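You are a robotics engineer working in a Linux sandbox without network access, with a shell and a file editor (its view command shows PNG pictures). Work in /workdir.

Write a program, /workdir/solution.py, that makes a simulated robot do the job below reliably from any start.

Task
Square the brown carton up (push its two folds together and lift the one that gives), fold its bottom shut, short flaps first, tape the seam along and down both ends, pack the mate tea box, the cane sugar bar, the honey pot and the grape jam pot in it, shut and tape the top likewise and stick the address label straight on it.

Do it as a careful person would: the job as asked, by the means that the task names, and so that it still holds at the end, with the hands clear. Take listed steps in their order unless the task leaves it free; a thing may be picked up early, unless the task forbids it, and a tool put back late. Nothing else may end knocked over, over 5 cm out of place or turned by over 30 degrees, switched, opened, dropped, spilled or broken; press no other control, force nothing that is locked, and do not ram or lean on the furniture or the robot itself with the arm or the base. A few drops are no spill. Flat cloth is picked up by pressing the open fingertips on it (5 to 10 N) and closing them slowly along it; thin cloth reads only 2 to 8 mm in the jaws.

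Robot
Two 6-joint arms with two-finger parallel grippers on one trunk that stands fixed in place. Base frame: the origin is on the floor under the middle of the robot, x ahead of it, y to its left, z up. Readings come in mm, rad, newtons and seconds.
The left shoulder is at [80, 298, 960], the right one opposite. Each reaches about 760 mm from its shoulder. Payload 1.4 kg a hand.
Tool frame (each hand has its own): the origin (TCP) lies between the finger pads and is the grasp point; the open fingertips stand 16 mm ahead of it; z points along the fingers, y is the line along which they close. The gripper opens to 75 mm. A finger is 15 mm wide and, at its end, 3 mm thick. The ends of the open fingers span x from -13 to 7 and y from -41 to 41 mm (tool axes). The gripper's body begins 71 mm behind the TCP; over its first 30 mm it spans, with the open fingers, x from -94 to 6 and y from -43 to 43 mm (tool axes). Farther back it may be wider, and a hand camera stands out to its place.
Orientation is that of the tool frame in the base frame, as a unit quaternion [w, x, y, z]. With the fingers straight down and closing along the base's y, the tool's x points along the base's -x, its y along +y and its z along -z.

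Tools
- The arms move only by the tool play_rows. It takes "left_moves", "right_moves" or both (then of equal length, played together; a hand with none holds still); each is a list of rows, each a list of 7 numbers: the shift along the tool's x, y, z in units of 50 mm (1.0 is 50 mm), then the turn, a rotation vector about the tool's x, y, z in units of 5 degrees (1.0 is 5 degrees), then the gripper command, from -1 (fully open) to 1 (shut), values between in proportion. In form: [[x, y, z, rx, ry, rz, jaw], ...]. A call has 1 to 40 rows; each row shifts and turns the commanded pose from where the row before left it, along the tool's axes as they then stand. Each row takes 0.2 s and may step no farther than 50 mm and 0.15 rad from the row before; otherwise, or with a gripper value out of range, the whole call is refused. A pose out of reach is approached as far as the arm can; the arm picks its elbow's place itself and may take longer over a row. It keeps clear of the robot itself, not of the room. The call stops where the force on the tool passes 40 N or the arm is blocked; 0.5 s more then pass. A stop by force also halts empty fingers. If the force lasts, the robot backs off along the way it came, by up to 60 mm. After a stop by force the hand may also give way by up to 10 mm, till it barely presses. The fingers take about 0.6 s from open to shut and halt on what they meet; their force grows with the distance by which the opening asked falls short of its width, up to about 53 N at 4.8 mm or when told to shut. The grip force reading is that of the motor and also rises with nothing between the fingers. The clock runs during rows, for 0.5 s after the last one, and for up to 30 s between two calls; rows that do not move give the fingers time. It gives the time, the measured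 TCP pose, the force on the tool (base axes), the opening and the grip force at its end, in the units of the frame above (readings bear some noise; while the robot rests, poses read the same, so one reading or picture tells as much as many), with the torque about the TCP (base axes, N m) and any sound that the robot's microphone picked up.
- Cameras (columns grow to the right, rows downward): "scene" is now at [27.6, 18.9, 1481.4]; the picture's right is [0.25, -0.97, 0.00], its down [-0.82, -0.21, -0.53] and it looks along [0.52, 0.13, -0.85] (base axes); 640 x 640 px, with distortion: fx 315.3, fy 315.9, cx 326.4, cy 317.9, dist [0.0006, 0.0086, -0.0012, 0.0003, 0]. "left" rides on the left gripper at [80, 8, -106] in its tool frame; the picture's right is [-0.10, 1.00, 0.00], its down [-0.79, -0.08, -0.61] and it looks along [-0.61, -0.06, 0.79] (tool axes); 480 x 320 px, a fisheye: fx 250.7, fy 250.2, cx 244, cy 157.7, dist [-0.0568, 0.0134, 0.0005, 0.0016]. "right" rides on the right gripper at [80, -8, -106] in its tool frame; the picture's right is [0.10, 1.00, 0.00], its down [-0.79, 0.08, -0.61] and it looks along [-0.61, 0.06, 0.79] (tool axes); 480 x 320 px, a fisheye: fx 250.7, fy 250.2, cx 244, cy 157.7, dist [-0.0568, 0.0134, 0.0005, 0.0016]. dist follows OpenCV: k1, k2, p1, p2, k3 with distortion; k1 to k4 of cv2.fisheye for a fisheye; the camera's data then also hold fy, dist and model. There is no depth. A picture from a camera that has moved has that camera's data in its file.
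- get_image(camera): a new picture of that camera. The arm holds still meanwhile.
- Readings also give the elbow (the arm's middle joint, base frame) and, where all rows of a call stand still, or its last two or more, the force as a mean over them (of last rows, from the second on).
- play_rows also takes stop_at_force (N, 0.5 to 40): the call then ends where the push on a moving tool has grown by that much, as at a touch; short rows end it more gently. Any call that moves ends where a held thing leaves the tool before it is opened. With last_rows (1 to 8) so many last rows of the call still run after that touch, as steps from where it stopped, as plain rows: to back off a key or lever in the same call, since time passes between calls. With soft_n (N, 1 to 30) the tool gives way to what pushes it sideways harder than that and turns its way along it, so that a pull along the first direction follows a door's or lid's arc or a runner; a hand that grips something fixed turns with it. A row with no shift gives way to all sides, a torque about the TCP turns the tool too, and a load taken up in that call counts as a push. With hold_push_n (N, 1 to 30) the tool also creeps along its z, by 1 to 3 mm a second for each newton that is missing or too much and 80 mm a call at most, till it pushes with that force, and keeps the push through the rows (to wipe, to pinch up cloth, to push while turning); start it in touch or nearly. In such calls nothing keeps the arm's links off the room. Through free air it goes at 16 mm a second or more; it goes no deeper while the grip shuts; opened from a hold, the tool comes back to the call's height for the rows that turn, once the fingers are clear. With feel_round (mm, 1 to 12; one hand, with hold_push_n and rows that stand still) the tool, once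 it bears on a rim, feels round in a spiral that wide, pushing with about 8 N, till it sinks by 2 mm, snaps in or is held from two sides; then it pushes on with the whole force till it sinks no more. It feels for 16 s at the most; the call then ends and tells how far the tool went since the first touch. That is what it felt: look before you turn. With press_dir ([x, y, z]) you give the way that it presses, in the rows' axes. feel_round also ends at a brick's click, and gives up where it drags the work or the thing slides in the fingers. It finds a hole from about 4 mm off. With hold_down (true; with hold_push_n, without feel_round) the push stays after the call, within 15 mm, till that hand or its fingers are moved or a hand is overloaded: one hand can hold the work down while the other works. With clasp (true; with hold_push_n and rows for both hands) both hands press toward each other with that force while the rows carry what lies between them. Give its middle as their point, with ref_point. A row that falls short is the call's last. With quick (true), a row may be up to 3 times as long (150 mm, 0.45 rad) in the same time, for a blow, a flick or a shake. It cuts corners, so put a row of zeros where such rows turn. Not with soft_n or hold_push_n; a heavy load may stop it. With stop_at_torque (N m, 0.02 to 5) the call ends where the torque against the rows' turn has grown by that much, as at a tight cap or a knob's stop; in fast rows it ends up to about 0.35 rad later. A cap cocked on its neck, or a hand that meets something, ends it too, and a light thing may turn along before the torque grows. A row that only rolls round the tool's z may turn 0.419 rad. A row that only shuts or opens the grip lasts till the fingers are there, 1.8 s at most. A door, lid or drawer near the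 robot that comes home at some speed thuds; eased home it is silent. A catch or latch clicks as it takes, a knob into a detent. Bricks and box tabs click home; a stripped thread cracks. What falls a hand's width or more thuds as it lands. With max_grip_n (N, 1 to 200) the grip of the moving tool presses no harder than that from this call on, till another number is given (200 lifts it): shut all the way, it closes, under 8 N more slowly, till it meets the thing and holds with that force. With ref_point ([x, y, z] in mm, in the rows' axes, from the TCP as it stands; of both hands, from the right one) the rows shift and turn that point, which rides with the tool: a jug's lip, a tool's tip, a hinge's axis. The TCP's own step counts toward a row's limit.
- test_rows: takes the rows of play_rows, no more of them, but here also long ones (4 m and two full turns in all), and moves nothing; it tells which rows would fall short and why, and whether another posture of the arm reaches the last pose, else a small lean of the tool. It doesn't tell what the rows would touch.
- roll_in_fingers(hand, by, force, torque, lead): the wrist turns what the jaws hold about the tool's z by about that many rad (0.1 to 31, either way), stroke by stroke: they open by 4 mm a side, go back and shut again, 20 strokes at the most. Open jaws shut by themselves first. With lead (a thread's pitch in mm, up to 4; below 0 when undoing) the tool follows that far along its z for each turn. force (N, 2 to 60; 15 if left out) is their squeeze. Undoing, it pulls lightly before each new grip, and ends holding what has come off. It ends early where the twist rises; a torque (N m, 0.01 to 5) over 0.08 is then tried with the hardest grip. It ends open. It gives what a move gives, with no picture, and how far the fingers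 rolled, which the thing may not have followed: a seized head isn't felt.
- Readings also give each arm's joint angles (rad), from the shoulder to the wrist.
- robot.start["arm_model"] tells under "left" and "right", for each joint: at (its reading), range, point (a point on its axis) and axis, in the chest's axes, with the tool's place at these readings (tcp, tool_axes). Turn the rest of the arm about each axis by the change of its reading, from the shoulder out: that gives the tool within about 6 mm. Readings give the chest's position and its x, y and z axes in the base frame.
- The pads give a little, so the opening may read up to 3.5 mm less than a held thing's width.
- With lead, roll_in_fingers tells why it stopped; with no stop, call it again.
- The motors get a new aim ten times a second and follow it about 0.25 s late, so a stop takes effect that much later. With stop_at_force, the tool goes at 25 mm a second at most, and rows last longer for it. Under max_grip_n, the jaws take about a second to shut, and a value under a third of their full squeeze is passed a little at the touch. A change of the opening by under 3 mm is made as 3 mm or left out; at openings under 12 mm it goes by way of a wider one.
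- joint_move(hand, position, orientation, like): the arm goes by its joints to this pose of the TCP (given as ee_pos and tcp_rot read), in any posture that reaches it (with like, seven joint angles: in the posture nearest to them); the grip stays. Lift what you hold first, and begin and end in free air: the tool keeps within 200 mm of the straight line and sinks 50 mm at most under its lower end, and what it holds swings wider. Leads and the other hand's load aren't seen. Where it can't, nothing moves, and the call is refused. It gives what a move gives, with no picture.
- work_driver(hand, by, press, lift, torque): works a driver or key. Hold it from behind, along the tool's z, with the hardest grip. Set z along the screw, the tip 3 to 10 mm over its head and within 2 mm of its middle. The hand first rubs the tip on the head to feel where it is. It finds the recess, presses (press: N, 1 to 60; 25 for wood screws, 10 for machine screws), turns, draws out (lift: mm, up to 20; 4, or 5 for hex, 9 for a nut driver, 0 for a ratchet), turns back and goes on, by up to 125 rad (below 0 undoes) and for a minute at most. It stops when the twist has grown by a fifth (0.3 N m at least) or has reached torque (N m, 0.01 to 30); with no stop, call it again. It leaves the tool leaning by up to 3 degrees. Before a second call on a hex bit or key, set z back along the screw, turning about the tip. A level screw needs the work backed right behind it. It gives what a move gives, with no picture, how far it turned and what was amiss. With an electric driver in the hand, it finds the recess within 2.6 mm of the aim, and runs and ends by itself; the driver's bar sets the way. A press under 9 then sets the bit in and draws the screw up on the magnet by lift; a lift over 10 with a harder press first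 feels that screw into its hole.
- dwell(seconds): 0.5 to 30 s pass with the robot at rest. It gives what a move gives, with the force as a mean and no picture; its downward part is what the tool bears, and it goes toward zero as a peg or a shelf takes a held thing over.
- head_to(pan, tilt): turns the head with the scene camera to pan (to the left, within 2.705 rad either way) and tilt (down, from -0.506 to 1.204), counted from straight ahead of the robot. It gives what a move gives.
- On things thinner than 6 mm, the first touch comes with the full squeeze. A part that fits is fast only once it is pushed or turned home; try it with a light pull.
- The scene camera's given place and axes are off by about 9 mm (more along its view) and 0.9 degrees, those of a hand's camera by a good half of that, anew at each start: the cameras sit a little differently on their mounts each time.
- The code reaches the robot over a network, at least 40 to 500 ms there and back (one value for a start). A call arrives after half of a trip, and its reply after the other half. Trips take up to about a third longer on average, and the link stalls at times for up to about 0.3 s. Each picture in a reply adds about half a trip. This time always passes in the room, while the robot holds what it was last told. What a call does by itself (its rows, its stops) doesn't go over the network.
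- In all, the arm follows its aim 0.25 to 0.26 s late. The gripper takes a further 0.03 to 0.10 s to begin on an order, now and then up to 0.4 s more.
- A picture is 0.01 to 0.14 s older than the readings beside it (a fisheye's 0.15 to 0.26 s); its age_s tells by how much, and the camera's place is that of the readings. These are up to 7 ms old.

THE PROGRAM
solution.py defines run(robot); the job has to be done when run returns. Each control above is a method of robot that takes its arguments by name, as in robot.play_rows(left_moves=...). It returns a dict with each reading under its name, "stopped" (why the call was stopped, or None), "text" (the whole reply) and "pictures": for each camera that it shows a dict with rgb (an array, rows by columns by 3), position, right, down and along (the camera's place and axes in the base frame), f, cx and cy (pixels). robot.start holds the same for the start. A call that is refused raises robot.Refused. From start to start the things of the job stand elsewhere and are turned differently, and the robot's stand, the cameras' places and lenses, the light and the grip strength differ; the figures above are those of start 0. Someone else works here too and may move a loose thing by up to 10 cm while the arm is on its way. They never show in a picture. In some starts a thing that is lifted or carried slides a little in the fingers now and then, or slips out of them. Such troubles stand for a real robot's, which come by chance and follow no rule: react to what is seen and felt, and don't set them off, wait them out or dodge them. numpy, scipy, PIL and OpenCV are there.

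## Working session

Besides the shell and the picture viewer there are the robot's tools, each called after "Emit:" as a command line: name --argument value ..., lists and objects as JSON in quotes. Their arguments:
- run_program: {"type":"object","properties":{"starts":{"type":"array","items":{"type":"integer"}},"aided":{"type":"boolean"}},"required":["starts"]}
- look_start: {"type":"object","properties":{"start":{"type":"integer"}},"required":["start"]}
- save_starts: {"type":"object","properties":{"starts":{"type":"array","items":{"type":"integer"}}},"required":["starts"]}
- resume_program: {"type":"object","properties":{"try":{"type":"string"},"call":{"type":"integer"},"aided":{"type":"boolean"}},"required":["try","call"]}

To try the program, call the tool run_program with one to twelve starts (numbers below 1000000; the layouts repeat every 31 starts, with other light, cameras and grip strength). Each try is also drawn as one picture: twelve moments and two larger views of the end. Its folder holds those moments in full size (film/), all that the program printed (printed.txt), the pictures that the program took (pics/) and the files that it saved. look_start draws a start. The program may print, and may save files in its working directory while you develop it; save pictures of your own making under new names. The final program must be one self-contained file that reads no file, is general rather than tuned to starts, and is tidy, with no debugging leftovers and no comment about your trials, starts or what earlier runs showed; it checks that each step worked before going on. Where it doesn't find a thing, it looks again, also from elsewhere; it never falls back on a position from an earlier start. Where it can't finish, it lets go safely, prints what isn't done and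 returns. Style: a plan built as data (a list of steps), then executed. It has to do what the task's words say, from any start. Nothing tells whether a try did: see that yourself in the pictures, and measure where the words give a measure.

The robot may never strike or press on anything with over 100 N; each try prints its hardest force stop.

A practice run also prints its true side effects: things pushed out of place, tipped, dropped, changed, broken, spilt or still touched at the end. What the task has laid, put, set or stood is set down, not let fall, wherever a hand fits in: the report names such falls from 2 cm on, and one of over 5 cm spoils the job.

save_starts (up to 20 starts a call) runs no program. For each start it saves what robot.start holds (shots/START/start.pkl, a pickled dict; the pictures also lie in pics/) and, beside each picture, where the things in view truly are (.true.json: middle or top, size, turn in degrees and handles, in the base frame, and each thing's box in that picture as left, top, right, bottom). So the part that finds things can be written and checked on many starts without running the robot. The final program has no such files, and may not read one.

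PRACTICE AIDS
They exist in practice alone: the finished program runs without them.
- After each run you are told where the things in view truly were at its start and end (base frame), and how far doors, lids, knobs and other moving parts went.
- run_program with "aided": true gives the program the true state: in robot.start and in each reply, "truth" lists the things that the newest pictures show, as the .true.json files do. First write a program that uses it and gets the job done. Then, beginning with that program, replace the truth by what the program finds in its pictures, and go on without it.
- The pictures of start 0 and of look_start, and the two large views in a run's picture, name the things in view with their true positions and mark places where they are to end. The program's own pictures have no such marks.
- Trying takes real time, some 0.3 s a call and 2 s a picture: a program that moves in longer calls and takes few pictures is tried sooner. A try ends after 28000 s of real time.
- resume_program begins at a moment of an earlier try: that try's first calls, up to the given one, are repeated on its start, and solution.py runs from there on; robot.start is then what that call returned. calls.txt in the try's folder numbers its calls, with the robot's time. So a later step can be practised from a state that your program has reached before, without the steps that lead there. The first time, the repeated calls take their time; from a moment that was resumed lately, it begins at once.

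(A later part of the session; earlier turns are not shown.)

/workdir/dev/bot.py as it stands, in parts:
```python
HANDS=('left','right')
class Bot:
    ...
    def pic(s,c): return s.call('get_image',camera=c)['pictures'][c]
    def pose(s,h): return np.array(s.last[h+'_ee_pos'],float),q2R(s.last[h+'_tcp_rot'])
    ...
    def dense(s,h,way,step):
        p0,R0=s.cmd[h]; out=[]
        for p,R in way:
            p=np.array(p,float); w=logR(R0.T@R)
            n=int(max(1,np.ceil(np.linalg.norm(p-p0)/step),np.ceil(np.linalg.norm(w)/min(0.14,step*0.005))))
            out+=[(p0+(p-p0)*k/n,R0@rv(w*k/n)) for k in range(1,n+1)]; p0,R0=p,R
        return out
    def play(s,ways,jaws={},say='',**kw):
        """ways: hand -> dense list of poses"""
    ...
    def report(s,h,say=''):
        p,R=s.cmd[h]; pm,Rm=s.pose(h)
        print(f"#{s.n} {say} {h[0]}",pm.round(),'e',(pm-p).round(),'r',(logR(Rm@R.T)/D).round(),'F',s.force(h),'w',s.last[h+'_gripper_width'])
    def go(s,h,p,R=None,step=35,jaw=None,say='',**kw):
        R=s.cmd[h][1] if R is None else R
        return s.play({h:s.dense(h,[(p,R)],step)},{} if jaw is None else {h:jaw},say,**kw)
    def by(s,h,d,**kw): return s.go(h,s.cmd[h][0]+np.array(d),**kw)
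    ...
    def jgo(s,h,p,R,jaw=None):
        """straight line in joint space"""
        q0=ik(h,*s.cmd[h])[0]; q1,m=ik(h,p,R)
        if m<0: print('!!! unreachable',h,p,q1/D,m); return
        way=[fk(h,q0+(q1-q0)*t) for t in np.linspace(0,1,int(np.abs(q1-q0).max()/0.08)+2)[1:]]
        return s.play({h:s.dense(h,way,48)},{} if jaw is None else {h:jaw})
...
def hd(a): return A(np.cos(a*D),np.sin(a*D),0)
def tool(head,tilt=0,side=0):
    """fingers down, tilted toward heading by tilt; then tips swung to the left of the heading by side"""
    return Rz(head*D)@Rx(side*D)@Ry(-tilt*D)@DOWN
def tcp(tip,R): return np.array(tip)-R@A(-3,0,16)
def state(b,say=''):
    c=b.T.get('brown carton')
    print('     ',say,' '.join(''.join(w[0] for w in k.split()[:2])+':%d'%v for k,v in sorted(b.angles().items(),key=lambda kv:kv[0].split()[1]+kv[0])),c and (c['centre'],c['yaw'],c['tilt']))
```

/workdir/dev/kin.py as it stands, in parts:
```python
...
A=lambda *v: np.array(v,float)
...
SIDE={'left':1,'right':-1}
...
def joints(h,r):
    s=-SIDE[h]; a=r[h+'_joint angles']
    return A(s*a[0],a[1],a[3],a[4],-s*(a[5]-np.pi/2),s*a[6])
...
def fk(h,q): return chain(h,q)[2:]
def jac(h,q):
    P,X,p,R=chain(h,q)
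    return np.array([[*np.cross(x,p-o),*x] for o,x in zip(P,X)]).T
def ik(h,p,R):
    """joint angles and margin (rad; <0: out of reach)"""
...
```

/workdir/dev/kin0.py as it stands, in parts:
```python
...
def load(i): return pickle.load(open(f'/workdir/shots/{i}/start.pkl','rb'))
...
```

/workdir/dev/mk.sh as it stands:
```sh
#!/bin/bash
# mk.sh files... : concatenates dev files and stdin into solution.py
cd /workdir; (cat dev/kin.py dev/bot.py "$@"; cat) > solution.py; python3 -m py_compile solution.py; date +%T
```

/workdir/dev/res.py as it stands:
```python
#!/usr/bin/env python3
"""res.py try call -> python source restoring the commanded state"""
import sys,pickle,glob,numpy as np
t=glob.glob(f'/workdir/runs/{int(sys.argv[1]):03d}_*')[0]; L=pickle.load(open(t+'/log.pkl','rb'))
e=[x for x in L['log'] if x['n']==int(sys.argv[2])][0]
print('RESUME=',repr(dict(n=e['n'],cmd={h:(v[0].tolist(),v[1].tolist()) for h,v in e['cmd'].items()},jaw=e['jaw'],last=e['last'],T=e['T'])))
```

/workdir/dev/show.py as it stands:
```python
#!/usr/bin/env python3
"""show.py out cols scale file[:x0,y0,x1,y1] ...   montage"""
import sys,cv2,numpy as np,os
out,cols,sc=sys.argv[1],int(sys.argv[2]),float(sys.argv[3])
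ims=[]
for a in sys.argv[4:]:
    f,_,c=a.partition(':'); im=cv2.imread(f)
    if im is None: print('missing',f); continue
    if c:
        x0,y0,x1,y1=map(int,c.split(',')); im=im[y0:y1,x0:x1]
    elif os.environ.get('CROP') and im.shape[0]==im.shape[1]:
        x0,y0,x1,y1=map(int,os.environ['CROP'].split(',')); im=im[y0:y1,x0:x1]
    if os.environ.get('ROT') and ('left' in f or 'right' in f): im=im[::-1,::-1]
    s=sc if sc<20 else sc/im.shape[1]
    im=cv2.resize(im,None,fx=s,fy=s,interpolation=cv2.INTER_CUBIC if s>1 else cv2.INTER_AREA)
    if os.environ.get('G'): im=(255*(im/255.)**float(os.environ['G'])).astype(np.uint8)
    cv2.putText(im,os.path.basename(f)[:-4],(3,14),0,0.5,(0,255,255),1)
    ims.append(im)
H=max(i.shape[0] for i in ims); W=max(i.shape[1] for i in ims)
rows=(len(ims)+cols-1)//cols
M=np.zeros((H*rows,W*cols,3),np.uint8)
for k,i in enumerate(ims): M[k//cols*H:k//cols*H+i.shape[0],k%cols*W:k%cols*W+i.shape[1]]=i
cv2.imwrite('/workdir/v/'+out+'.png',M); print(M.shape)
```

Emit:
run_program --starts '[5]' --aided true

```text
start 5: the program ran to its end; ended at 28 s after 21 calls; force stops 0; side effects: farm carton is still touched; picture: runs/007_start5/film.png
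truly, at the start (base frame, mm): brown carton middle [423.0, -1.0, 742.0], turned -76.0 degrees; mate tea box middle [645.0, 262.0, 761.0], turned -159.0 degrees; brown carton inside top [380.0, -11.0, 818.0], turned -76.0 degrees; cane sugar bar middle [397.0, 318.0, 758.0], turned 39.0 degrees; honey pot middle [362.0, -393.0, 763.0], turned 47.0 degrees; grape jam pot middle [581.0, -316.0, 763.0], turned 133.0 degrees; address label middle [689.0, 104.0, 815.0], turned -81.0 degrees; red tape gun middle [504.0, -516.0, 769.0], turned 2.0 degrees; brown carton right bottom flap middle [385.0, -201.0, 744.0], turned to -0.0 degrees (shut 90.0, open 0.0); brown carton back bottom flap middle [373.0, -167.0, 751.0], turned to 0.0 degrees (shut 90.0, open 0.0); brown carton right wall middle [468.0, -180.0, 744.0], turned to 2.0 degrees (shut 90.0, open 0.0)
truly, at the end (base frame, mm): brown carton middle [427.0, -20.0, 742.0], turned -75.0 degrees; mate tea box middle [645.0, 262.0, 761.0], turned -159.0 degrees; brown carton inside top [384.0, -32.0, 818.0], turned -75.0 degrees; cane sugar bar middle [397.0, 318.0, 758.0], turned 39.0 degrees; honey pot middle [362.0, -393.0, 763.0], turned 47.0 degrees; grape jam pot middle [581.0, -316.0, 763.0], turned 133.0 degrees; address label middle [689.0, 104.0, 815.0], turned -81.0 degrees; brown carton back wall middle [466.0, -165.0, 751.0], turned to 178.0 degrees (shut 90.0, open 0.0); brown carton right bottom flap middle [393.0, -221.0, 744.0], turned to -0.0 degrees (shut 90.0, open 0.0); brown carton left wall middle [418.0, 14.0, 748.0], turned to 2.0 degrees (shut 90.0, open 0.0); brown carton back bottom flap middle [380.0, -188.0, 751.0], turned to 0.0 degrees (shut 90.0, open 0.0); brown carton back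 top flap middle [552.0, -142.0, 751.0], turned to 0.0 degrees (shut 90.0, open 0.0); brown carton left top flap middle [500.0, 36.0, 748.0], turned to 0.0 degrees (shut 90.0, open 0.0); brown carton left bottom flap middle [336.0, -9.0, 748.0], turned to 0.0 degrees (shut 90.0, open 0.0); brown carton front top flap middle [512.0, 3.0, 742.0], turned to 0.0 degrees (shut 90.0, open 0.0); brown carton front bottom flap middle [341.0, -43.0, 742.0], turned to 0.0 degrees (shut 90.0, open 0.0)
truly, parts that move: brown carton right bottom flap turns from 90 (shut) to 0 (open) degrees: -0 at the start, -0 to -0 on the way, -0 at the end; brown carton back bottom flap turns from 90 (shut) to 0 (open) degrees: 0 at the start, 0 to 0 on the way, 0 at the end; brown carton right wall turns from 90 (shut) to 0 (open) degrees: 2 at the start, 2 to 2 on the way, 2 at the end; brown carton left wall turns from 90 (shut) to 0 (open) degrees: 2 at the start, 2 to 2 on the way, 2 at the end; brown carton left bottom flap turns from 90 (shut) to 0 (open) degrees: 0 at the start, 0 to 0 on the way, 0 at the end; brown carton left top flap turns from 90 (shut) to 0 (open) degrees: 0 at the start, 0 to 0 on the way, 0 at the end; brown carton front bottom flap turns from 90 (shut) to 0 (open) degrees: 0 at the start, 0 to 0 on the way, 0 at the end; brown carton front top flap turns from 90 (shut) to 0 (open) degrees: 0 at the start, 0 to 0 on the way, 0 at the end
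as much as was asked; the commanded pose now lies on the row's line, as far along as the tool got
#6  r [ 491. -277.  778.] e [ 3. -3.  5.] r [-0. -1. -0.] F [ 4.2 -1.3 -0.7] w 0.0
#7  r [ 490. -276.  777.] e [ 2. -1. 44.] r [-0. -0. -0.] F [ 3.2 -1.2  0.2] w 0.0
   STOP stopped in row 2 (right hand): the force on the tool changed by as much as was asked; the commanded pose now lies on the row's line, as far along as the tool got
       bb:0 fb:0 lb:0 rb:0 bt:0 ft:0 lt:0 bw:178 lw:2 rw:2 ([423.0, -1.0, 742.0], -76.0, 0)
#9  l [392. 113. 756.] e [-0.  1.  2.] r [-0. -0. -0.] F [-2.7  1.6  1.7] w 0.0
       bb:0 fb:0 lb:0 rb:0 bt:0 ft:0 lt:0 bw:178 lw:2 rw:2 ([423.0, -1.0, 742.0], -76.0, 0)
#10  r [ 485. -263.  773.] e [ 0. -3.  0.] r [-0. -0.  0.] F [ 2.6 -1.  -1.4] w 0.0
#10  l [392. 113. 756.] e [-0.  1.  2.] r [-0. -0. -0.] F [ 0.3  0.3 -0.2] w 0.0
       bb:0 fb:0 lb:0 rb:0 bt:0 ft:0 lt:0 bw:178 lw:2 rw:2 ([423.0, -1.0, 742.0], -76.0, 0)
#11  r [ 482. -253.  773.] e [-1. -3.  0.] r [-0.  0.  0.] F [ 1.2 -0.1 -0.6] w 0.0
#11  l [392. 109. 755.] e [-1.  1.  1.] r [-0. -0. -0.] F [-1.4  1.1  0.6] w 0.0
       bb:0 fb:0 lb:0 rb:0 bt:0 ft:0 lt:0 bw:178 lw:2 rw:2 ([424.0, -2.0, 742.0], -76.0, 0)
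#12  r [ 479. -244.  772.] e [-0. -3. -1.] r [-0.  0.  0.] F [ 0.9 -1.3  0.5] w 0.0
#12  l [392. 107. 755.] e [-1.  3.  0.] r [-0. -0. -0.] F [-1.3  0.9  0.7] w 0.0
       bb:0 fb:0 lb:0 rb:0 bt:0 ft:0 lt:0 bw:178 lw:2 rw:2 ([424.0, -4.0, 742.0], -76.0, 0)
#13  r [ 478. -235.  774.] e [ 1. -4.  0.] r [-1. -0.  0.] F [ 5.9  0.  -1.4] w 0.0
#13  l [394. 102. 755.] e [-1.  2.  0.] r [ 0. -0.  0.] F [-1.2  0.9  0.5] w 0.0
       bb:0 fb:0 lb:0 rb:0 bt:0 ft:0 lt:0 bw:178 lw:2 rw:2 ([425.0, -9.0, 742.0], -76.0, 0)
#16  r [ 475. -224.  772.] e [ 0. -3. -1.] r [-0.  0.  0.] F [ 1.1 -0.2  0. ] w 0.0
#16  l [395.  98. 754.] e [-1.  2.  0.] r [-0.  0. -0.] F [-1.1  1.3  1.3] w 0.0
       bb:0 fb:0 lb:0 rb:0 bt:0 ft:0 lt:0 bw:178 lw:2 rw:2 ([425.0, -13.0, 742.0], -75.0, 0)
#17  r [ 472. -215.  772.] e [-0. -4. -1.] r [-0.  0.  0.] F [ 1.2 -0.5  0.6] w 0.0
#17  l [395.  95. 754.] e [-1.  3.  0.] r [-0.  0. -0.] F [-1.7  1.5 -0.3] w 0.0
       bb:0 fb:0 lb:0 rb:0 bt:0 ft:0 lt:0 bw:178 lw:2 rw:2 ([426.0, -16.0, 742.0], -75.0, 0)
#18  r [ 470. -205.  773.] e [ 0. -3. -0.] r [-1.  0.  0.] F [ 2.3  1.1 -1. ] w 0.0
#18  l [396.  91. 755.] e [-2.  3.  1.] r [ 0.  0. -0.] F [-1.6  0.4  0.7] w 0.0
       bb:0 fb:0 lb:0 rb:0 bt:0 ft:0 lt:0 bw:178 lw:2 rw:2 ([427.0, -20.0, 742.0], -75.0, 0)
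```

```bash
cd /workdir; P=$(ls -d runs/* | tail -1); head -12 $P/printed.txt; CROP=170,220,490,433 ROT=1 G=0.8 dev/show.py a 3 520 $(ls $P/pics/*.png | tail -n +5)
```

```text
/workdir/runs/007_start5 True
#2  l [389. 124. 818.] e [0. 0. 3.] r [-0. -0. -0.] F [ 1.9 -0.2  0.1] w 0.0
#3  r [ 490. -276.  815.] e [ 1. -1.  2.] r [-0. -0. -0.] F [-6.2  0.   1.2] w 0.0
#4  l [389. 123. 778.] e [ 0. -0.  3.] r [-0. -0. -0.] F [-0.2  0.3  1.1] w 0.0
#5  l [389. 124. 754.] e [-0.  0. 20.] r [-0.  0. -0.] F [ 0.4 -0.5  0.6] w 0.0
   STOP stopped in row 7 (left hand): the force on the tool changed by as much as was asked; the commanded pose now lies on the row's line, as far along as the tool got
#6  r [ 491. -277.  778.] e [ 3. -3.  5.] r [-0. -1. -0.] F [ 4.2 -1.3 -0.7] w 0.0
#7  r [ 490. -276.  777.] e [ 2. -1. 44.] r [-0. -0. -0.] F [ 3.2 -1.2  0.2] w 0.0
   STOP stopped in row 2 (right hand): the force on the tool changed by as much as was asked; the commanded pose now lies on the row's line, as far along as the tool got
       bb:0 fb:0 lb:0 rb:0 bt:0 ft:0 lt:0 bw:178 lw:2 rw:2 ([423.0, -1.0, 742.0], -76.0, 0)
#9  l [392. 113. 756.] e [-0.  1.  2.] r [-0. -0. -0.] F [-2.7  1.6  1.7] w 0.0
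       bb:0 fb:0 lb:0 rb:0 bt:0 ft:0 lt:0 bw:178 lw:2 rw:2 ([423.0, -1.0, 742.0], -76.0, 0)
(694, 1560, 3)
```

View /workdir/v/a.png

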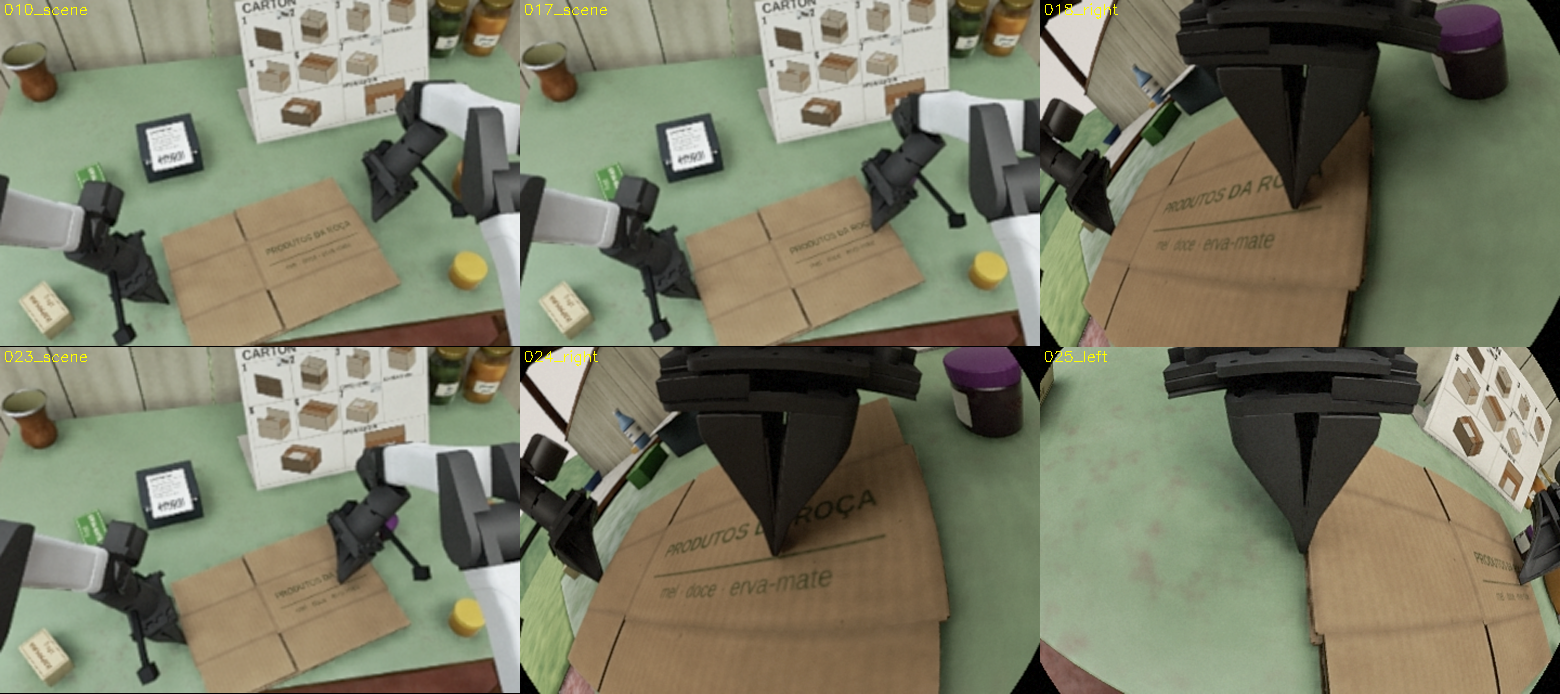

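```bash
cd /workdir; cat > dev/last.sh <<'EOF'
#!/bin/bash
# last.sh [cols] [width] : montage of the pictures of the newest run
cd /workdir; P=$(ls -d runs/* | tail -1); echo $P; CROP=${CROP:-170,220,490,433} ROT=1 G=0.8 dev/show.py a ${1:-3} ${2:-500} $(ls $P/pics/*.png | grep -v /000_ | tail -n ${N:-12})
EOF
chmod +x dev/last.sh
dev/mk.sh <<'EOF'
def main(b):
    yaw=-76; u=hd(yaw); c=A(423,-1,740); Ap=c-110*u; B=c+110*u; C=B+150*u
    RL=tool(yaw+90,0,-25); RR=tool(yaw+90,0,35)
    b.jgo('left',tcp(Ap-12*u+Z*40,RL),RL,jaw=1)
    b.jgo('right',tcp(C+15*u+Z*40,RR),RR,jaw=1)
    for h in HANDS:
        b.by(h,-Z*45,step=10)
    b.pic('scene'); state(b)
    b.by('left',u*12,step=5); state(b)
    for k in range(7):
        b.play({'right':b.dense('right',[(b.cmd['right'][0]-u*(10 if k else 18),RR)],5),'left':b.dense('left',[(b.cmd['left'][0]+u*(6 if k else 0),RL)],2)}); state(b)
        if k in (3,6): b.pic('scene');b.pic('right')
    b.pic('left')
EOF
```

```text
04:28:20
```

Emit:
run_program --starts '[5]' --aided true

```text
start 5: the program ran to its end; ended at 27 s after 18 calls; force stops 0; side effects: farm carton is still touched; farm carton right is still touched; picture: runs/008_start5/film.png
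truly, at the start (base frame, mm): brown carton middle [423.0, -1.0, 742.0], turned -76.0 degrees; mate tea box middle [645.0, 262.0, 761.0], turned -159.0 degrees; brown carton inside top [380.0, -11.0, 818.0], turned -76.0 degrees; cane sugar bar middle [397.0, 318.0, 758.0], turned 39.0 degrees; honey pot middle [362.0, -393.0, 763.0], turned 47.0 degrees; grape jam pot middle [581.0, -316.0, 763.0], turned 133.0 degrees; address label middle [689.0, 104.0, 815.0], turned -81.0 degrees; red tape gun middle [504.0, -516.0, 769.0], turned 2.0 degrees; brown carton right bottom flap middle [385.0, -201.0, 744.0], turned to -0.0 degrees (shut 90.0, open 0.0); brown carton back bottom flap middle [373.0, -167.0, 751.0], turned to 0.0 degrees (shut 90.0, open 0.0); brown carton right wall middle [468.0, -180.0, 744.0], turned to 2.0 degrees (shut 90.0, open 0.0)
truly, at the end (base frame, mm): brown carton middle [422.0, 0.0, 742.0], turned -76.0 degrees; mate tea box middle [645.0, 262.0, 761.0], turned -159.0 degrees; brown carton inside top [379.0, -11.0, 819.0], turned -76.0 degrees; cane sugar bar middle [397.0, 318.0, 758.0], turned 39.0 degrees; honey pot middle [362.0, -393.0, 763.0], turned 47.0 degrees; grape jam pot middle [581.0, -316.0, 763.0], turned 133.0 degrees; address label middle [689.0, 104.0, 815.0], turned -81.0 degrees; brown carton left wall middle [414.0, 34.0, 748.0], turned to 2.0 degrees (shut 90.0, open 0.0); brown carton right wall middle [467.0, -180.0, 744.0], turned to 2.0 degrees (shut 90.0, open 0.0); brown carton left bottom flap middle [331.0, 13.0, 748.0], turned to 0.0 degrees (shut 90.0, open 0.0); brown carton back wall middle [459.0, -146.0, 751.0], turned to 178.0 degrees (shut 90.0, open 0.0); brown carton left top flap middle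 [496.0, 55.0, 748.0], turned to 0.0 degrees (shut 90.0, open 0.0); brown carton right bottom flap middle [385.0, -200.0, 744.0], turned to -0.0 degrees (shut 90.0, open 0.0); brown carton front bottom flap middle [336.0, -22.0, 742.0], turned to 0.0 degrees (shut 90.0, open 0.0); brown carton back top flap middle [545.0, -124.0, 751.0], turned to 0.0 degrees (shut 90.0, open 0.0); brown carton front top flap middle [508.0, 22.0, 742.0], turned to 0.0 degrees (shut 90.0, open 0.0)
truly, parts that move: brown carton right bottom flap turns from 90 (shut) to 0 (open) degrees: -0 at the start, -0 to -0 on the way, -0 at the end; brown carton back bottom flap turns from 90 (shut) to 0 (open) degrees: 0 at the start, 0 to 0 on the way, 0 at the end; brown carton right wall turns from 90 (shut) to 0 (open) degrees: 2 at the start, 2 to 2 on the way, 2 at the end; brown carton left wall turns from 90 (shut) to 0 (open) degrees: 2 at the start, 2 to 2 on the way, 2 at the end; brown carton left bottom flap turns from 90 (shut) to 0 (open) degrees: 0 at the start, 0 to 0 on the way, 0 at the end; brown carton left top flap turns from 90 (shut) to 0 (open) degrees: 0 at the start, 0 to 0 on the way, 0 at the end; brown carton front bottom flap turns from 90 (shut) to 0 (open) degrees: 0 at the start, 0 to 0 on the way, 0 at the end; brown carton front top flap turns from 90 (shut) to 0 (open) degrees: 0 at the start, 0 to 0 on the way, 0 at the end
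#1  l [390. 123. 798.] e [ 1. -0.  3.] r [ 0. -0. -0.] F [ 1.1 -0.1  0.5] w 0.0
#2  r [ 489. -278.  795.] e [ 0. -0.  2.] r [-0. -0.  0.] F [-7.   0.1  1.4] w 0.0
#3  l [389. 122. 754.] e [ 0. -1.  4.] r [ 0. -0. -0.] F [-0.2  0.9  2.5] w 0.0
#4  r [ 490. -279.  759.] e [ 2. -1. 11.] r [-0. -0.  0.] F [-2.4  0.   3.5] w 0.0
       bb:0 fb:0 lb:0 rb:0 bt:0 ft:0 lt:0 bw:178 lw:2 rw:2 ([423.0, -1.0, 742.0], -76.0, 0)
#6  l [390. 120. 754.] e [-2.  9.  5.] r [1. 1. 1.] F [-2.2  5.9  4.4] w 0.0
       bb:0 fb:0 lb:0 rb:0 bt:0 ft:0 lt:0 bw:178 lw:2 rw:2 ([423.0, -1.0, 742.0], -76.0, 0)
#7  r [ 490. -276.  760.] e [  6. -16.  11.] r [-1. -1. -1.] F [ 2.1 -5.4  4.9] w 0.0
#7  l [390. 120. 754.] e [-2.  9.  5.] r [1. 1. 1.] F [-0.9  3.3  4.6] w 0.0
       bb:0 fb:0 lb:0 rb:0 bt:0 ft:0 lt:0 bw:178 lw:2 rw:2 ([423.0, -1.0, 742.0], -76.0, 0)
#8  r [ 490. -267.  759.] e [  8. -17.  11.] r [-2. -2. -1.] F [-0.1 -5.2  5.5] w 0.0
#8  l [391. 116. 754.] e [-2. 11.  5.] r [1. 1. 1.] F [-1.1  4.6  4.6] w 0.0
       bb:0 fb:0 lb:0 rb:0 bt:0 ft:0 lt:0 bw:178 lw:2 rw:2 ([423.0, -1.0, 742.0], -76.0, 0)
#9  r [ 489. -258.  759.] e [ 10. -17.  11.] r [-2. -2. -1.] F [-2.3 -3.3  5. ] w 0.0
#9  l [389. 109. 754.] e [-6.  9.  5.] r [2. 1. 0.] F [-2.9  3.9  4.3] w 0.0
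       bb:0 fb:0 lb:0 rb:0 bt:0 ft:0 lt:0 bw:178 lw:2 rw:2 ([422.0, 0.0, 742.0], -76.0, 0)
#10  r [ 490. -257.  759.] e [ 12. -26.  11.] r [-3. -3. -1.] F [ 2.3 -7.5  6.4] w 0.0
#10  l [389. 109. 754.] e [-7. 15.  5.] r [2. 2. 0.] F [-2.6  6.8  7.7] w 0.0
       bb:0 fb:0 lb:0 rb:0 bt:0 ft:0 lt:0 bw:178 lw:2 rw:2 ([422.0, 0.0, 742.0], -76.0, 0)
#13  r [ 489. -256.  759.] e [ 14. -35.  11.] r [-4. -3. -1.] F [ 1.9 -8.3  7.2] w 0.0
#13  l [389. 108. 754.] e [-8. 20.  5.] r [3. 2. 1.] F [-2.6  8.6  9.5] w 0.0
       bb:0 fb:0 lb:0 rb:0 bt:0 ft:0 lt:0 bw:178 lw:2 rw:2 ([422.0, 0.0, 742.0], -76.0, 0)
#14  r [ 489. -254.  758.] e [ 16. -43.  10.] r [-6. -4. -2.] F [  2.8 -11.1   8.2] w 0.0
#14  l [390. 108. 755.] e [-10.  25.   5.] r [4. 3. 0.] F [-3.  10.6  9.2] w 0.0
       bb:0 fb:0 lb:0 rb:0 bt:0 ft:0 lt:0 bw:178 lw:2 rw:2 ([422.0, 0.0, 742.0], -76.0, 0)
#15  r [ 489. -254.  758.] e [ 19. -52.  10.] r [-7. -4. -2.] F [  1.2 -12.6   8.7] w 0.0
#15  l [390. 107. 755.] e [-11.  30.   5.] r [5. 3. 0.] F [-2.9 11.  10.6] w 0.0
       bb:0 fb:0 lb:0 rb:0 bt:0 ft:0 lt:0 bw:178 lw:2 rw:2 ([422.0, 0.0, 742.0], -76.0, 0)
```

```bash
cd /workdir; dev/last.sh
```

```text
runs/008_start5
(666, 1500, 3)
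```

View /workdir/v/a.png

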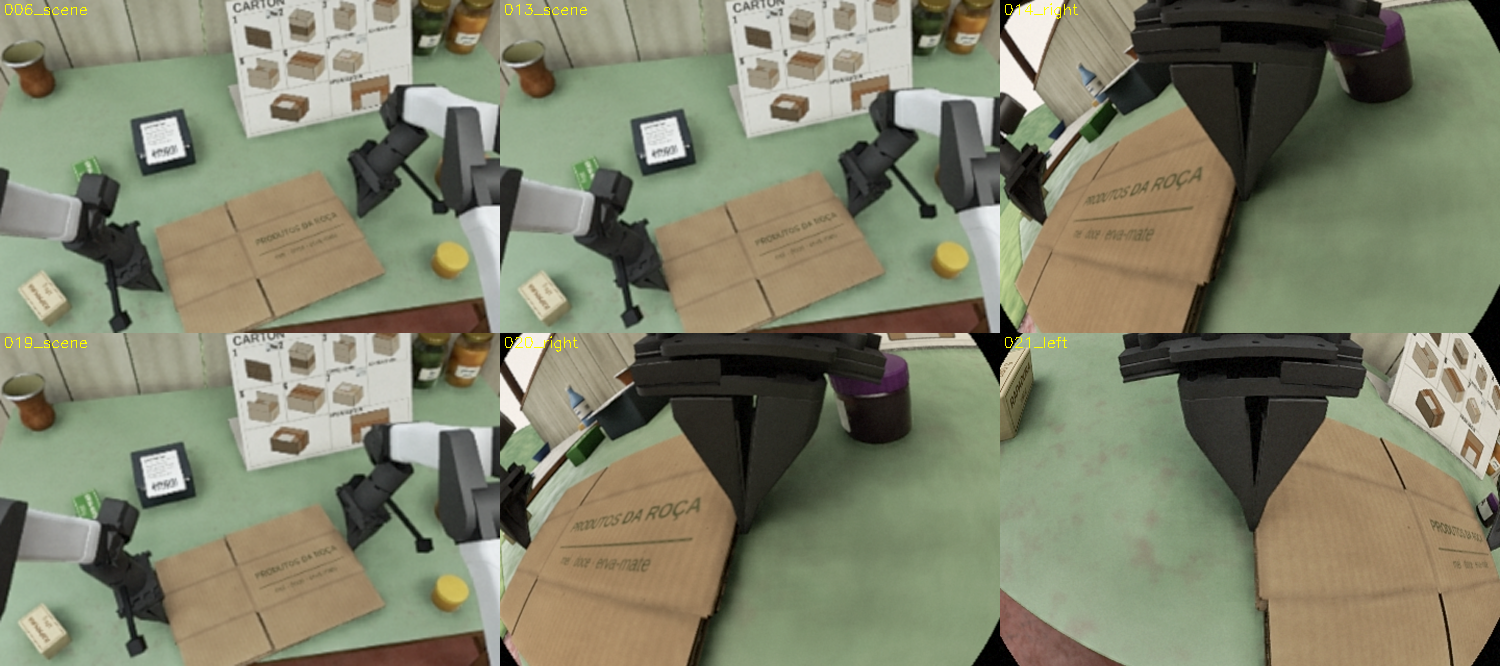

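```bash
cd /workdir; dev/res.py 8 15 > dev/_r.py; dev/mk.sh dev/_r.py <<'EOF'
def main(b):
    yaw=-76; u=hd(yaw); c=A(423,-1,740); Ap=c-110*u; B=c+110*u; C=B+150*u
    b.pic('scene')
    p0,RR=b.cmd['right']
    for k in range(1,9):
        a=k*5*D
        b.go('right',p0+Z*(15+150*np.sin(a))-u*150*(1-np.cos(a)),step=5); state(b)
        if k in (2,5,8): b.pic('scene');b.pic('right')
    b.report('left')
EOF
```

```text
04:30:06
```

Emit:
resume_program --try "008_start5" --call 15 --aided true

```text
start 5: the program ran to its end; ended at 41 s after 15 calls; force stops 0; side effects: farm carton right is still touched; farm carton left is still touched; picture: runs/009_start5/film.png
truly, at the start (base frame, mm): brown carton middle [423.0, -1.0, 742.0], turned -76.0 degrees; mate tea box middle [645.0, 262.0, 761.0], turned -159.0 degrees; brown carton inside top [380.0, -11.0, 818.0], turned -76.0 degrees; cane sugar bar middle [397.0, 318.0, 758.0], turned 39.0 degrees; honey pot middle [362.0, -393.0, 763.0], turned 47.0 degrees; grape jam pot middle [581.0, -316.0, 763.0], turned 133.0 degrees; address label middle [689.0, 104.0, 815.0], turned -81.0 degrees; red tape gun middle [504.0, -516.0, 769.0], turned 2.0 degrees; brown carton right bottom flap middle [385.0, -201.0, 744.0], turned to -0.0 degrees (shut 90.0, open 0.0); brown carton back bottom flap middle [373.0, -167.0, 751.0], turned to 0.0 degrees (shut 90.0, open 0.0); brown carton right wall middle [468.0, -180.0, 744.0], turned to 2.0 degrees (shut 90.0, open 0.0)
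truly, at the end (base frame, mm): brown carton middle [428.0, 5.0, 769.0], turned -72.0 degrees; mate tea box middle [645.0, 262.0, 761.0], turned -159.0 degrees; brown carton inside top [380.0, 9.0, 843.0], turned -72.0 degrees; cane sugar bar middle [397.0, 318.0, 758.0], turned 39.0 degrees; honey pot middle [362.0, -393.0, 763.0], turned 47.0 degrees; grape jam pot middle [581.0, -316.0, 763.0], turned 133.0 degrees; address label middle [689.0, 104.0, 815.0], turned -81.0 degrees; brown carton left wall middle [417.0, 39.0, 767.0], turned to 2.0 degrees (shut 90.0, open 0.0); brown carton right wall middle [484.0, -165.0, 818.0], turned to 2.0 degrees (shut 90.0, open 0.0); brown carton left bottom flap middle [337.0, 13.0, 766.0], turned to 0.0 degrees (shut 90.0, open 0.0); brown carton left top flap middle [498.0, 65.0, 767.0], turned to 0.0 degrees (shut 90.0, open 0.0); brown carton back wall middle [473.0, -131.0, 816.0], turned to 178.0 degrees (shut 90.0, open 0.0); brown carton right bottom flap middle [403.0, -191.0, 818.0], turned to -0.0 degrees (shut 90.0, open 0.0); brown carton front bottom flap middle [344.0, -22.0, 769.0], turned to 0.0 degrees (shut 90.0, open 0.0); brown carton front top flap middle [513.0, 33.0, 770.0], turned to 0.0 degrees (shut 90.0, open 0.0); brown carton back top flap middle [557.0, -103.0, 816.0], turned to 0.0 degrees (shut 90.0, open 0.0)
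truly, parts that move: brown carton right bottom flap turns from 90 (shut) to 0 (open) degrees: -0 at the start, -0 to -0 on the way, -0 at the end; brown carton back bottom flap turns from 90 (shut) to 0 (open) degrees: 0 at the start, 0 to 0 on the way, 0 at the end; brown carton right wall turns from 90 (shut) to 0 (open) degrees: 2 at the start, 2 to 2 on the way, 2 at the end; brown carton left wall turns from 90 (shut) to 0 (open) degrees: 2 at the start, 2 to 2 on the way, 2 at the end; brown carton left bottom flap turns from 90 (shut) to 0 (open) degrees: 0 at the start, 0 to 0 on the way, 0 at the end; brown carton left top flap turns from 90 (shut) to 0 (open) degrees: 0 at the start, 0 to 0 on the way, 0 at the end; brown carton front bottom flap turns from 90 (shut) to 0 (open) degrees: 0 at the start, 0 to 0 on the way, 0 at the end; brown carton front top flap turns from 90 (shut) to 0 (open) degrees: 0 at the start, 0 to 0 on the way, 0 at the end
#17  r [ 490. -253.  762.] e [ 20. -52. -14.] r [-9. -5. -1.] F [  3.2 -11.   -1. ] w 0.0
       bb:0 fb:0 lb:0 rb:0 bt:0 ft:0 lt:0 bw:178 lw:2 rw:2 ([423.0, 0.0, 742.0], -76.0, 0)
#18  r [ 494. -251.  772.] e [ 24. -52. -17.] r [-9. -6. -1.] F [  3.5 -10.9  -1. ] w 0.0
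       bb:0 fb:0 lb:0 rb:0 bt:0 ft:0 lt:0 bw:178 lw:2 rw:2 ([424.0, 1.0, 746.0], -75.0, 2)
#21  r [ 497. -249.  786.] e [ 28. -52. -16.] r [-9. -7. -1.] F [  5.2 -11.4  -0.4] w 0.0
       bb:0 fb:0 lb:0 rb:0 bt:0 ft:0 lt:0 bw:178 lw:2 rw:2 ([425.0, 1.0, 750.0], -74.0, 4)
#22  r [ 498. -247.  800.] e [ 30. -54. -15.] r [-9. -8. -1.] F [ -0.7 -10.3   1.2] w 0.0
       bb:0 fb:0 lb:0 rb:0 bt:0 ft:0 lt:0 bw:178 lw:2 rw:2 ([426.0, 2.0, 754.0], -74.0, 6)
#23  r [ 499. -245.  813.] e [ 33. -56. -14.] r [-9. -8. -1.] F [  1.6 -11.9  -1.1] w 0.0
       bb:0 fb:0 lb:0 rb:0 bt:0 ft:0 lt:0 bw:178 lw:2 rw:2 ([426.0, 2.0, 758.0], -74.0, 8)
#26  r [ 500. -241.  825.] e [ 35. -59. -13.] r [-10.  -9.  -2.] F [  4.2 -12.8   0.5] w 0.0
       bb:0 fb:0 lb:0 rb:0 bt:0 ft:0 lt:0 bw:178 lw:2 rw:2 ([427.0, 3.0, 762.0], -73.0, 10)
#27  r [ 502. -237.  838.] e [ 39. -62. -12.] r [-10. -10.  -2.] F [  8.8 -14.3   2.2] w 0.0
       bb:0 fb:0 lb:0 rb:0 bt:0 ft:0 lt:0 bw:178 lw:2 rw:2 ([427.0, 4.0, 766.0], -73.0, 12)
#28  r [ 505. -233.  850.] e [ 44. -65. -10.] r [-11. -11.  -2.] F [  8.8 -13.9   2.5] w 0.0
       bb:0 fb:0 lb:0 rb:0 bt:0 ft:0 lt:0 bw:178 lw:2 rw:2 ([428.0, 5.0, 769.0], -72.0, 14)
#30  l [390. 107. 755.] e [-11.  30.   5.] r [5. 3. 0.] F [-3.3 10.3 10. ] w 0.0
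```

```bash
cd /workdir; N=6 dev/last.sh
```

```text
runs/009_start5
(666, 1500, 3)
```

View /workdir/v/a.png

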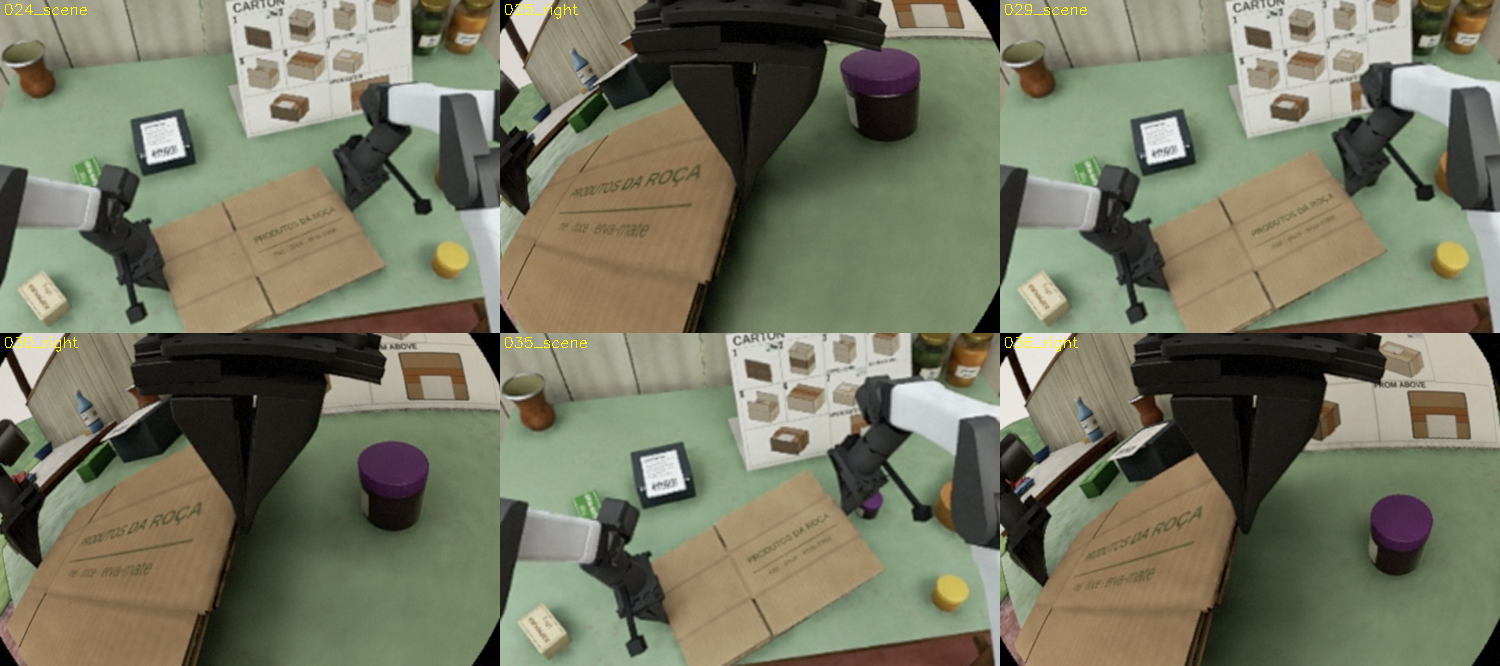

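```bash
cd /workdir; cat > dev/stiff.py <<'EOF'
import sys,glob; sys.path.insert(0,'/workdir/dev')
from kin import *
X=[];Y=[];V=[]
for t in sys.argv[1:]:
    L=pickle.load(open(glob.glob(f'/workdir/runs/{int(t):03d}_*')[0]+'/log.pkl','rb'))['log']
    for e in L:
        if e['name']!='play_rows' or e['r']['stopped']: continue
        for h in SIDE:
            if h+'_moves' not in e['kw']: continue
            r=e['r']; q=joints(h,r); qc=ik(h,*e['cmd'][h])[0]
            tau=jac(h,q).T@np.r_[np.array(r[h+'_ft_force'])/1000,r[h+'_torque']]
            X.append(qc-q);Y.append(-tau)
X=np.array(X);Y=np.array(Y)
np.set_printoptions(precision=2)
for j in range(6):
    k=X[:,j]@Y[:,j]/(X[:,j]@X[:,j]); print(j,'k',k,'res',np.std(Y[:,j]-k*X[:,j]),'max dq',np.abs(X[:,j]).max()/D)
if len(X)<40:
  for x,y in zip(X,Y): print(x/D,y)
EOF
python3 dev/stiff.py 8 9; python3 dev/stiff.py 5 7 | head -24
```

```text
0 k 77.85630448642523 res 0.32388299365032625 max dq 4.834341759782341
1 k 79.87692746493788 res 0.6485132465645842 max dq 2.18248200635269
2 k 92.50969889234548 res 0.7532731525254455 max dq 1.468848395410003
3 k 11.429747129526072 res 0.4778941454314845 max dq 7.022648552587416
4 k 11.308994290016695 res 0.10621892230875812 max dq 11.317395153124128
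5 k 10.5606941663596 res 0.06299958171792022 max dq 2.8245312133388563
[ 0.09  0.54  0.08 -0.43 -0.18 -0.11] [-0.14  0.3   0.47  0.2  -0.    0.02]
[-0.14  0.22  0.24 -0.3   0.4   0.05] [-0.21 -0.53 -1.51 -1.53  0.14 -0.07]
[ 0.14  0.76  0.19 -0.75 -0.18 -0.11] [-0.28  0.8   0.3  -0.03  0.05  0.01]
[-0.03  1.35  0.13 -0.98  0.4   0.05] [-0.1   1.02 -0.05 -0.74 -0.08 -0.04]
[-0.94  1.14 -0.37 -1.94 -0.61 -0.7 ] [-1.54  0.84 -0.66 -0.71 -0.39 -0.23]
[-0.94  1.14 -0.37 -1.94 -0.61 -0.7 ] [-0.9   1.23  0.1  -0.35 -0.03 -0.08]
[ 1.53  1.14  1.15 -1.34  1.25  0.42] [2.37 2.55 1.56 0.18 0.38 0.11]
[-1.04  1.16 -0.1  -2.58 -1.06 -0.71] [-1.34  1.07 -0.18 -0.53 -0.23 -0.08]
[ 1.55  1.53  0.84 -0.59  1.83  0.51] [ 2.21  2.35  1.03 -0.32  0.41  0.09]
[-0.6   1.42 -0.42 -2.97 -1.16 -0.82] [-0.71  0.74 -0.79 -0.8  -0.1  -0.16]
[ 1.53  1.54  0.85 -0.35  1.83  0.62] [ 1.31  1.6   0.18 -0.83  0.19 -0.02]
[-1.24  1.46 -0.37 -3.92 -1.09 -1.2 ] [-1.69  1.88 -0.35 -0.85 -0.21 -0.26]
[ 2.38  1.54  1.28 -0.42  2.74  0.87] [3.29 3.19 1.93 0.17 0.63 0.19]
[-1.58  1.69 -0.46 -4.89 -1.59 -1.63] [-2.28  2.35 -0.32 -1.05 -0.36 -0.29]
[ 3.01  1.98  0.99 -0.18  4.37  1.26] [ 3.65  3.36  1.9  -0.01  0.75  0.14]
[-1.8   1.98 -0.53 -5.96 -2.49 -2.09] [-2.81  2.07 -0.77 -1.28 -0.58 -0.44]
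[ 3.6   2.16  1.28 -0.33  5.94  1.43] [4.94 4.04 2.48 0.24 1.09 0.25]
[-2.23  2.18 -0.57 -6.95 -3.22 -2.66] [-2.97  2.51 -0.59 -1.37 -0.65 -0.44]
[ 4.26  2.18  1.47 -0.58  7.55  1.63] [ 5.51  3.9   2.05 -0.14  1.45  0.27]
[3.64 0.07 0.4  3.53 9.22 1.71] [4.94 0.25 0.92 0.82 1.83 0.39]
[ 3.61 -0.11  0.43  4.8   9.25  1.95] [5.01 0.28 0.99 0.89 1.83 0.36]
[3.66 0.13 0.29 5.57 9.3  2.23] [5.29 0.82 1.64 1.3  1.85 0.47]
[3.95 0.3  0.48 5.58 9.36 2.39] [ 4.59  0.47  0.12 -0.13  1.61  0.28]
[4.14 0.39 0.68 5.81 9.66 2.53] [ 5.42 -0.1   0.39  0.55  2.01  0.45]
[ 4.35  0.77  0.47  6.23 10.04  2.6 ] [5.99 0.84 1.37 1.01 2.04 0.47]
[ 4.62  0.87  0.78  6.45 10.65  2.7 ] [6.94 2.02 2.93 1.96 2.21 0.58]
[ 4.83  1.27  0.7   7.02 11.32  2.82] [6.83 2.06 2.94 1.96 2.24 0.59]
0 k 33.747318477411795 res 0.23167366487470595 max dq 0.37603339496363675
1 k -26.07017591747374 res 0.34711685371201273 max dq 0.9797140462354603
2 k 77.89589062023926 res 0.6289551045633883 max dq 1.5347413728126482
3 k -60.53790601146852 res 0.6014748877706232 max dq 0.6410923435885733
4 k 4.279503954332579 res 0.08838108769326956 max dq 0.5596016463447304
5 k 8.921651843875736 res 0.05820079775425375 max dq 0.5531731239436838
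[ 0.05  0.41 -0.42 -0.17  0.1  -0.33] [-0.17 -1.01 -1.63 -1.14 -0.   -0.22]
[ 0.14  0.42 -0.42  0.11 -0.53  0.23] [ 0.2  -0.59 -1.05 -0.77  0.07  0.13]
[-0.21 -0.56  0.13  0.17  0.53 -0.55] [-0.02  0.15  0.61  0.45  0.    0.  ]
[ 0.05  0.98 -1.53  0.45  0.21 -0.13] [-0.27 -0.82 -1.87 -1.61 -0.08 -0.11]
[-0.33 -0.29  0.14 -0.25 -0.06  0.35] [-0.22  0.27  1.07  0.7  -0.13 -0.03]
[-0.15  0.21 -0.18  0.13  0.34 -0.49] [ 0.03 -0.47 -1.49 -0.94  0.03 -0.06]
[-0.03  0.35  0.23 -0.62 -0.01 -0.23] [-0.25  0.26  0.68  0.38 -0.08  0.02]
[ 0.07  0.11  0.4  -0.15  0.19 -0.04] [-0.18 -0.37 -1.26 -1.35  0.16 -0.04]
[ 0.09  0.44  0.22 -0.64 -0.01 -0.11] [-0.05  0.3   0.08 -0.07  0.04  0.  ]
[ 0.18  0.69  0.08 -0.01  0.19  0.14] [0.63 0.46 1.01 0.92 0.14 0.09]
[-0.25  0.37 -0.32  0.09  0.25 -0.3 ] [-0.02 -0.09 -0.99 -0.71  0.13 -0.03]
[-0.25  0.37 -0.32  0.09  0.25 -0.3 ] [-0.18 -0.02  0.05  0.05 -0.08  0.  ]
[ 0.1  -0.04  0.37 -0.25  0.45  0.25] [ 0.52 -0.08  0.52  0.67  0.21  0.08]
[-0.15  0.37 -0.45  0.1   0.08 -0.21] [-0.07 -0.15 -0.6  -0.39  0.01 -0.06]
[ 0.23  0.04  0.14 -0.28  0.52  0.23] [0.1  0.02 0.29 0.34 0.06 0.04]
[-0.38  0.48 -0.6   0.17  0.03 -0.46] [-0.05 -0.05 -0.48 -0.32  0.05 -0.03]
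[ 0.27 -0.09  0.27 -0.31  0.52  0.22] [0.6  0.38 0.36 0.16 0.16 0.04]
[-0.2   0.37 -0.48  0.02 -0.07 -0.31] [-0.06 -0.11 -0.48 -0.3   0.04 -0.03]
```

```bash
cd /workdir; cat >> dev/bot.py <<'EOF'
KP=A(80,80,80,10,10,10); FR=A(.5,.8,.8,.1,.08,.08)
TIP=A(-3,0,16)
def loaded(h,p,R,F,at=TIP,T=(0,0,0)):
    q,m=ik(h,p,R)
    if m<0: print('!!! unreachable',h,p,q/D,m)
    F=np.array(F,float)
    return fk(h,q+jac(h,q).T@np.r_[F/1000,np.cross(R@at,F)/1000+T]/KP)
def felt(b,h,at=TIP):
    q=joints(h,b.last); tau=KP*(ik(h,*b.cmd[h])[0]-q); J=jac(h,q); R=b.pose(h)[1]
    Jp=(J[:3]+np.cross(J[3:].T,R@at).T)/1000
    return np.linalg.lstsq(Jp.T/FR[:,None],tau/FR,rcond=None)[0]
def tipof(b,h): p,R=b.pose(h); return p+R@TIP
def rep(s,h,say=''):
    print(f"#{s.n} {say} {h[0]} tip",tipof(s,h).round(),'push',felt(s,h),'w',s.last[h+'_gripper_width'])
Bot.report=rep
def both(b,L=None,Rr=None,step=10,**kw):
    w={}
    for h,x in (('left',L),('right',Rr)):
        if x is not None: w[h]=b.dense(h,x if isinstance(x,list) else [x],step)
    return b.play(w,**kw)
EOF
dev/mk.sh <<'EOF'
def main(b):
    yaw=-76; u=hd(yaw); c=A(423,-1,740); Ap=c-110*u; B=c+110*u; C=B+150*u
    RL=tool(yaw+90,10,-45); RR=tool(yaw+90,10,50)
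    b.jgo('left',tcp(Ap-15*u+Z*40,RL),RL,jaw=1)
    b.jgo('right',tcp(C+15*u+Z*40,RR),RR,jaw=1)
    b.pic('scene')
    both(b,(tcp(Ap-15*u-Z*3,RL),RL),(tcp(C+15*u-Z*3,RR),RR))
    zl,zr=[tipof(b,h)[2]-740 for h in HANDS]
    pl=tcp(Ap+Z*zl,RL); pr=tcp(C+Z*(zr+2),RR)
    for f in (5,10,15,20,25,30,35):
        both(b,loaded('left',pl,RL,u*f-Z*2),loaded('right',pr+Z*(12 if f>10 else 0),RR,-u*f),step=5); state(b,f)
        if b.T['left wall']['now']>10: break
    b.pic('scene');b.pic('right');b.pic('left')
EOF
```

```text
04:32:54
```

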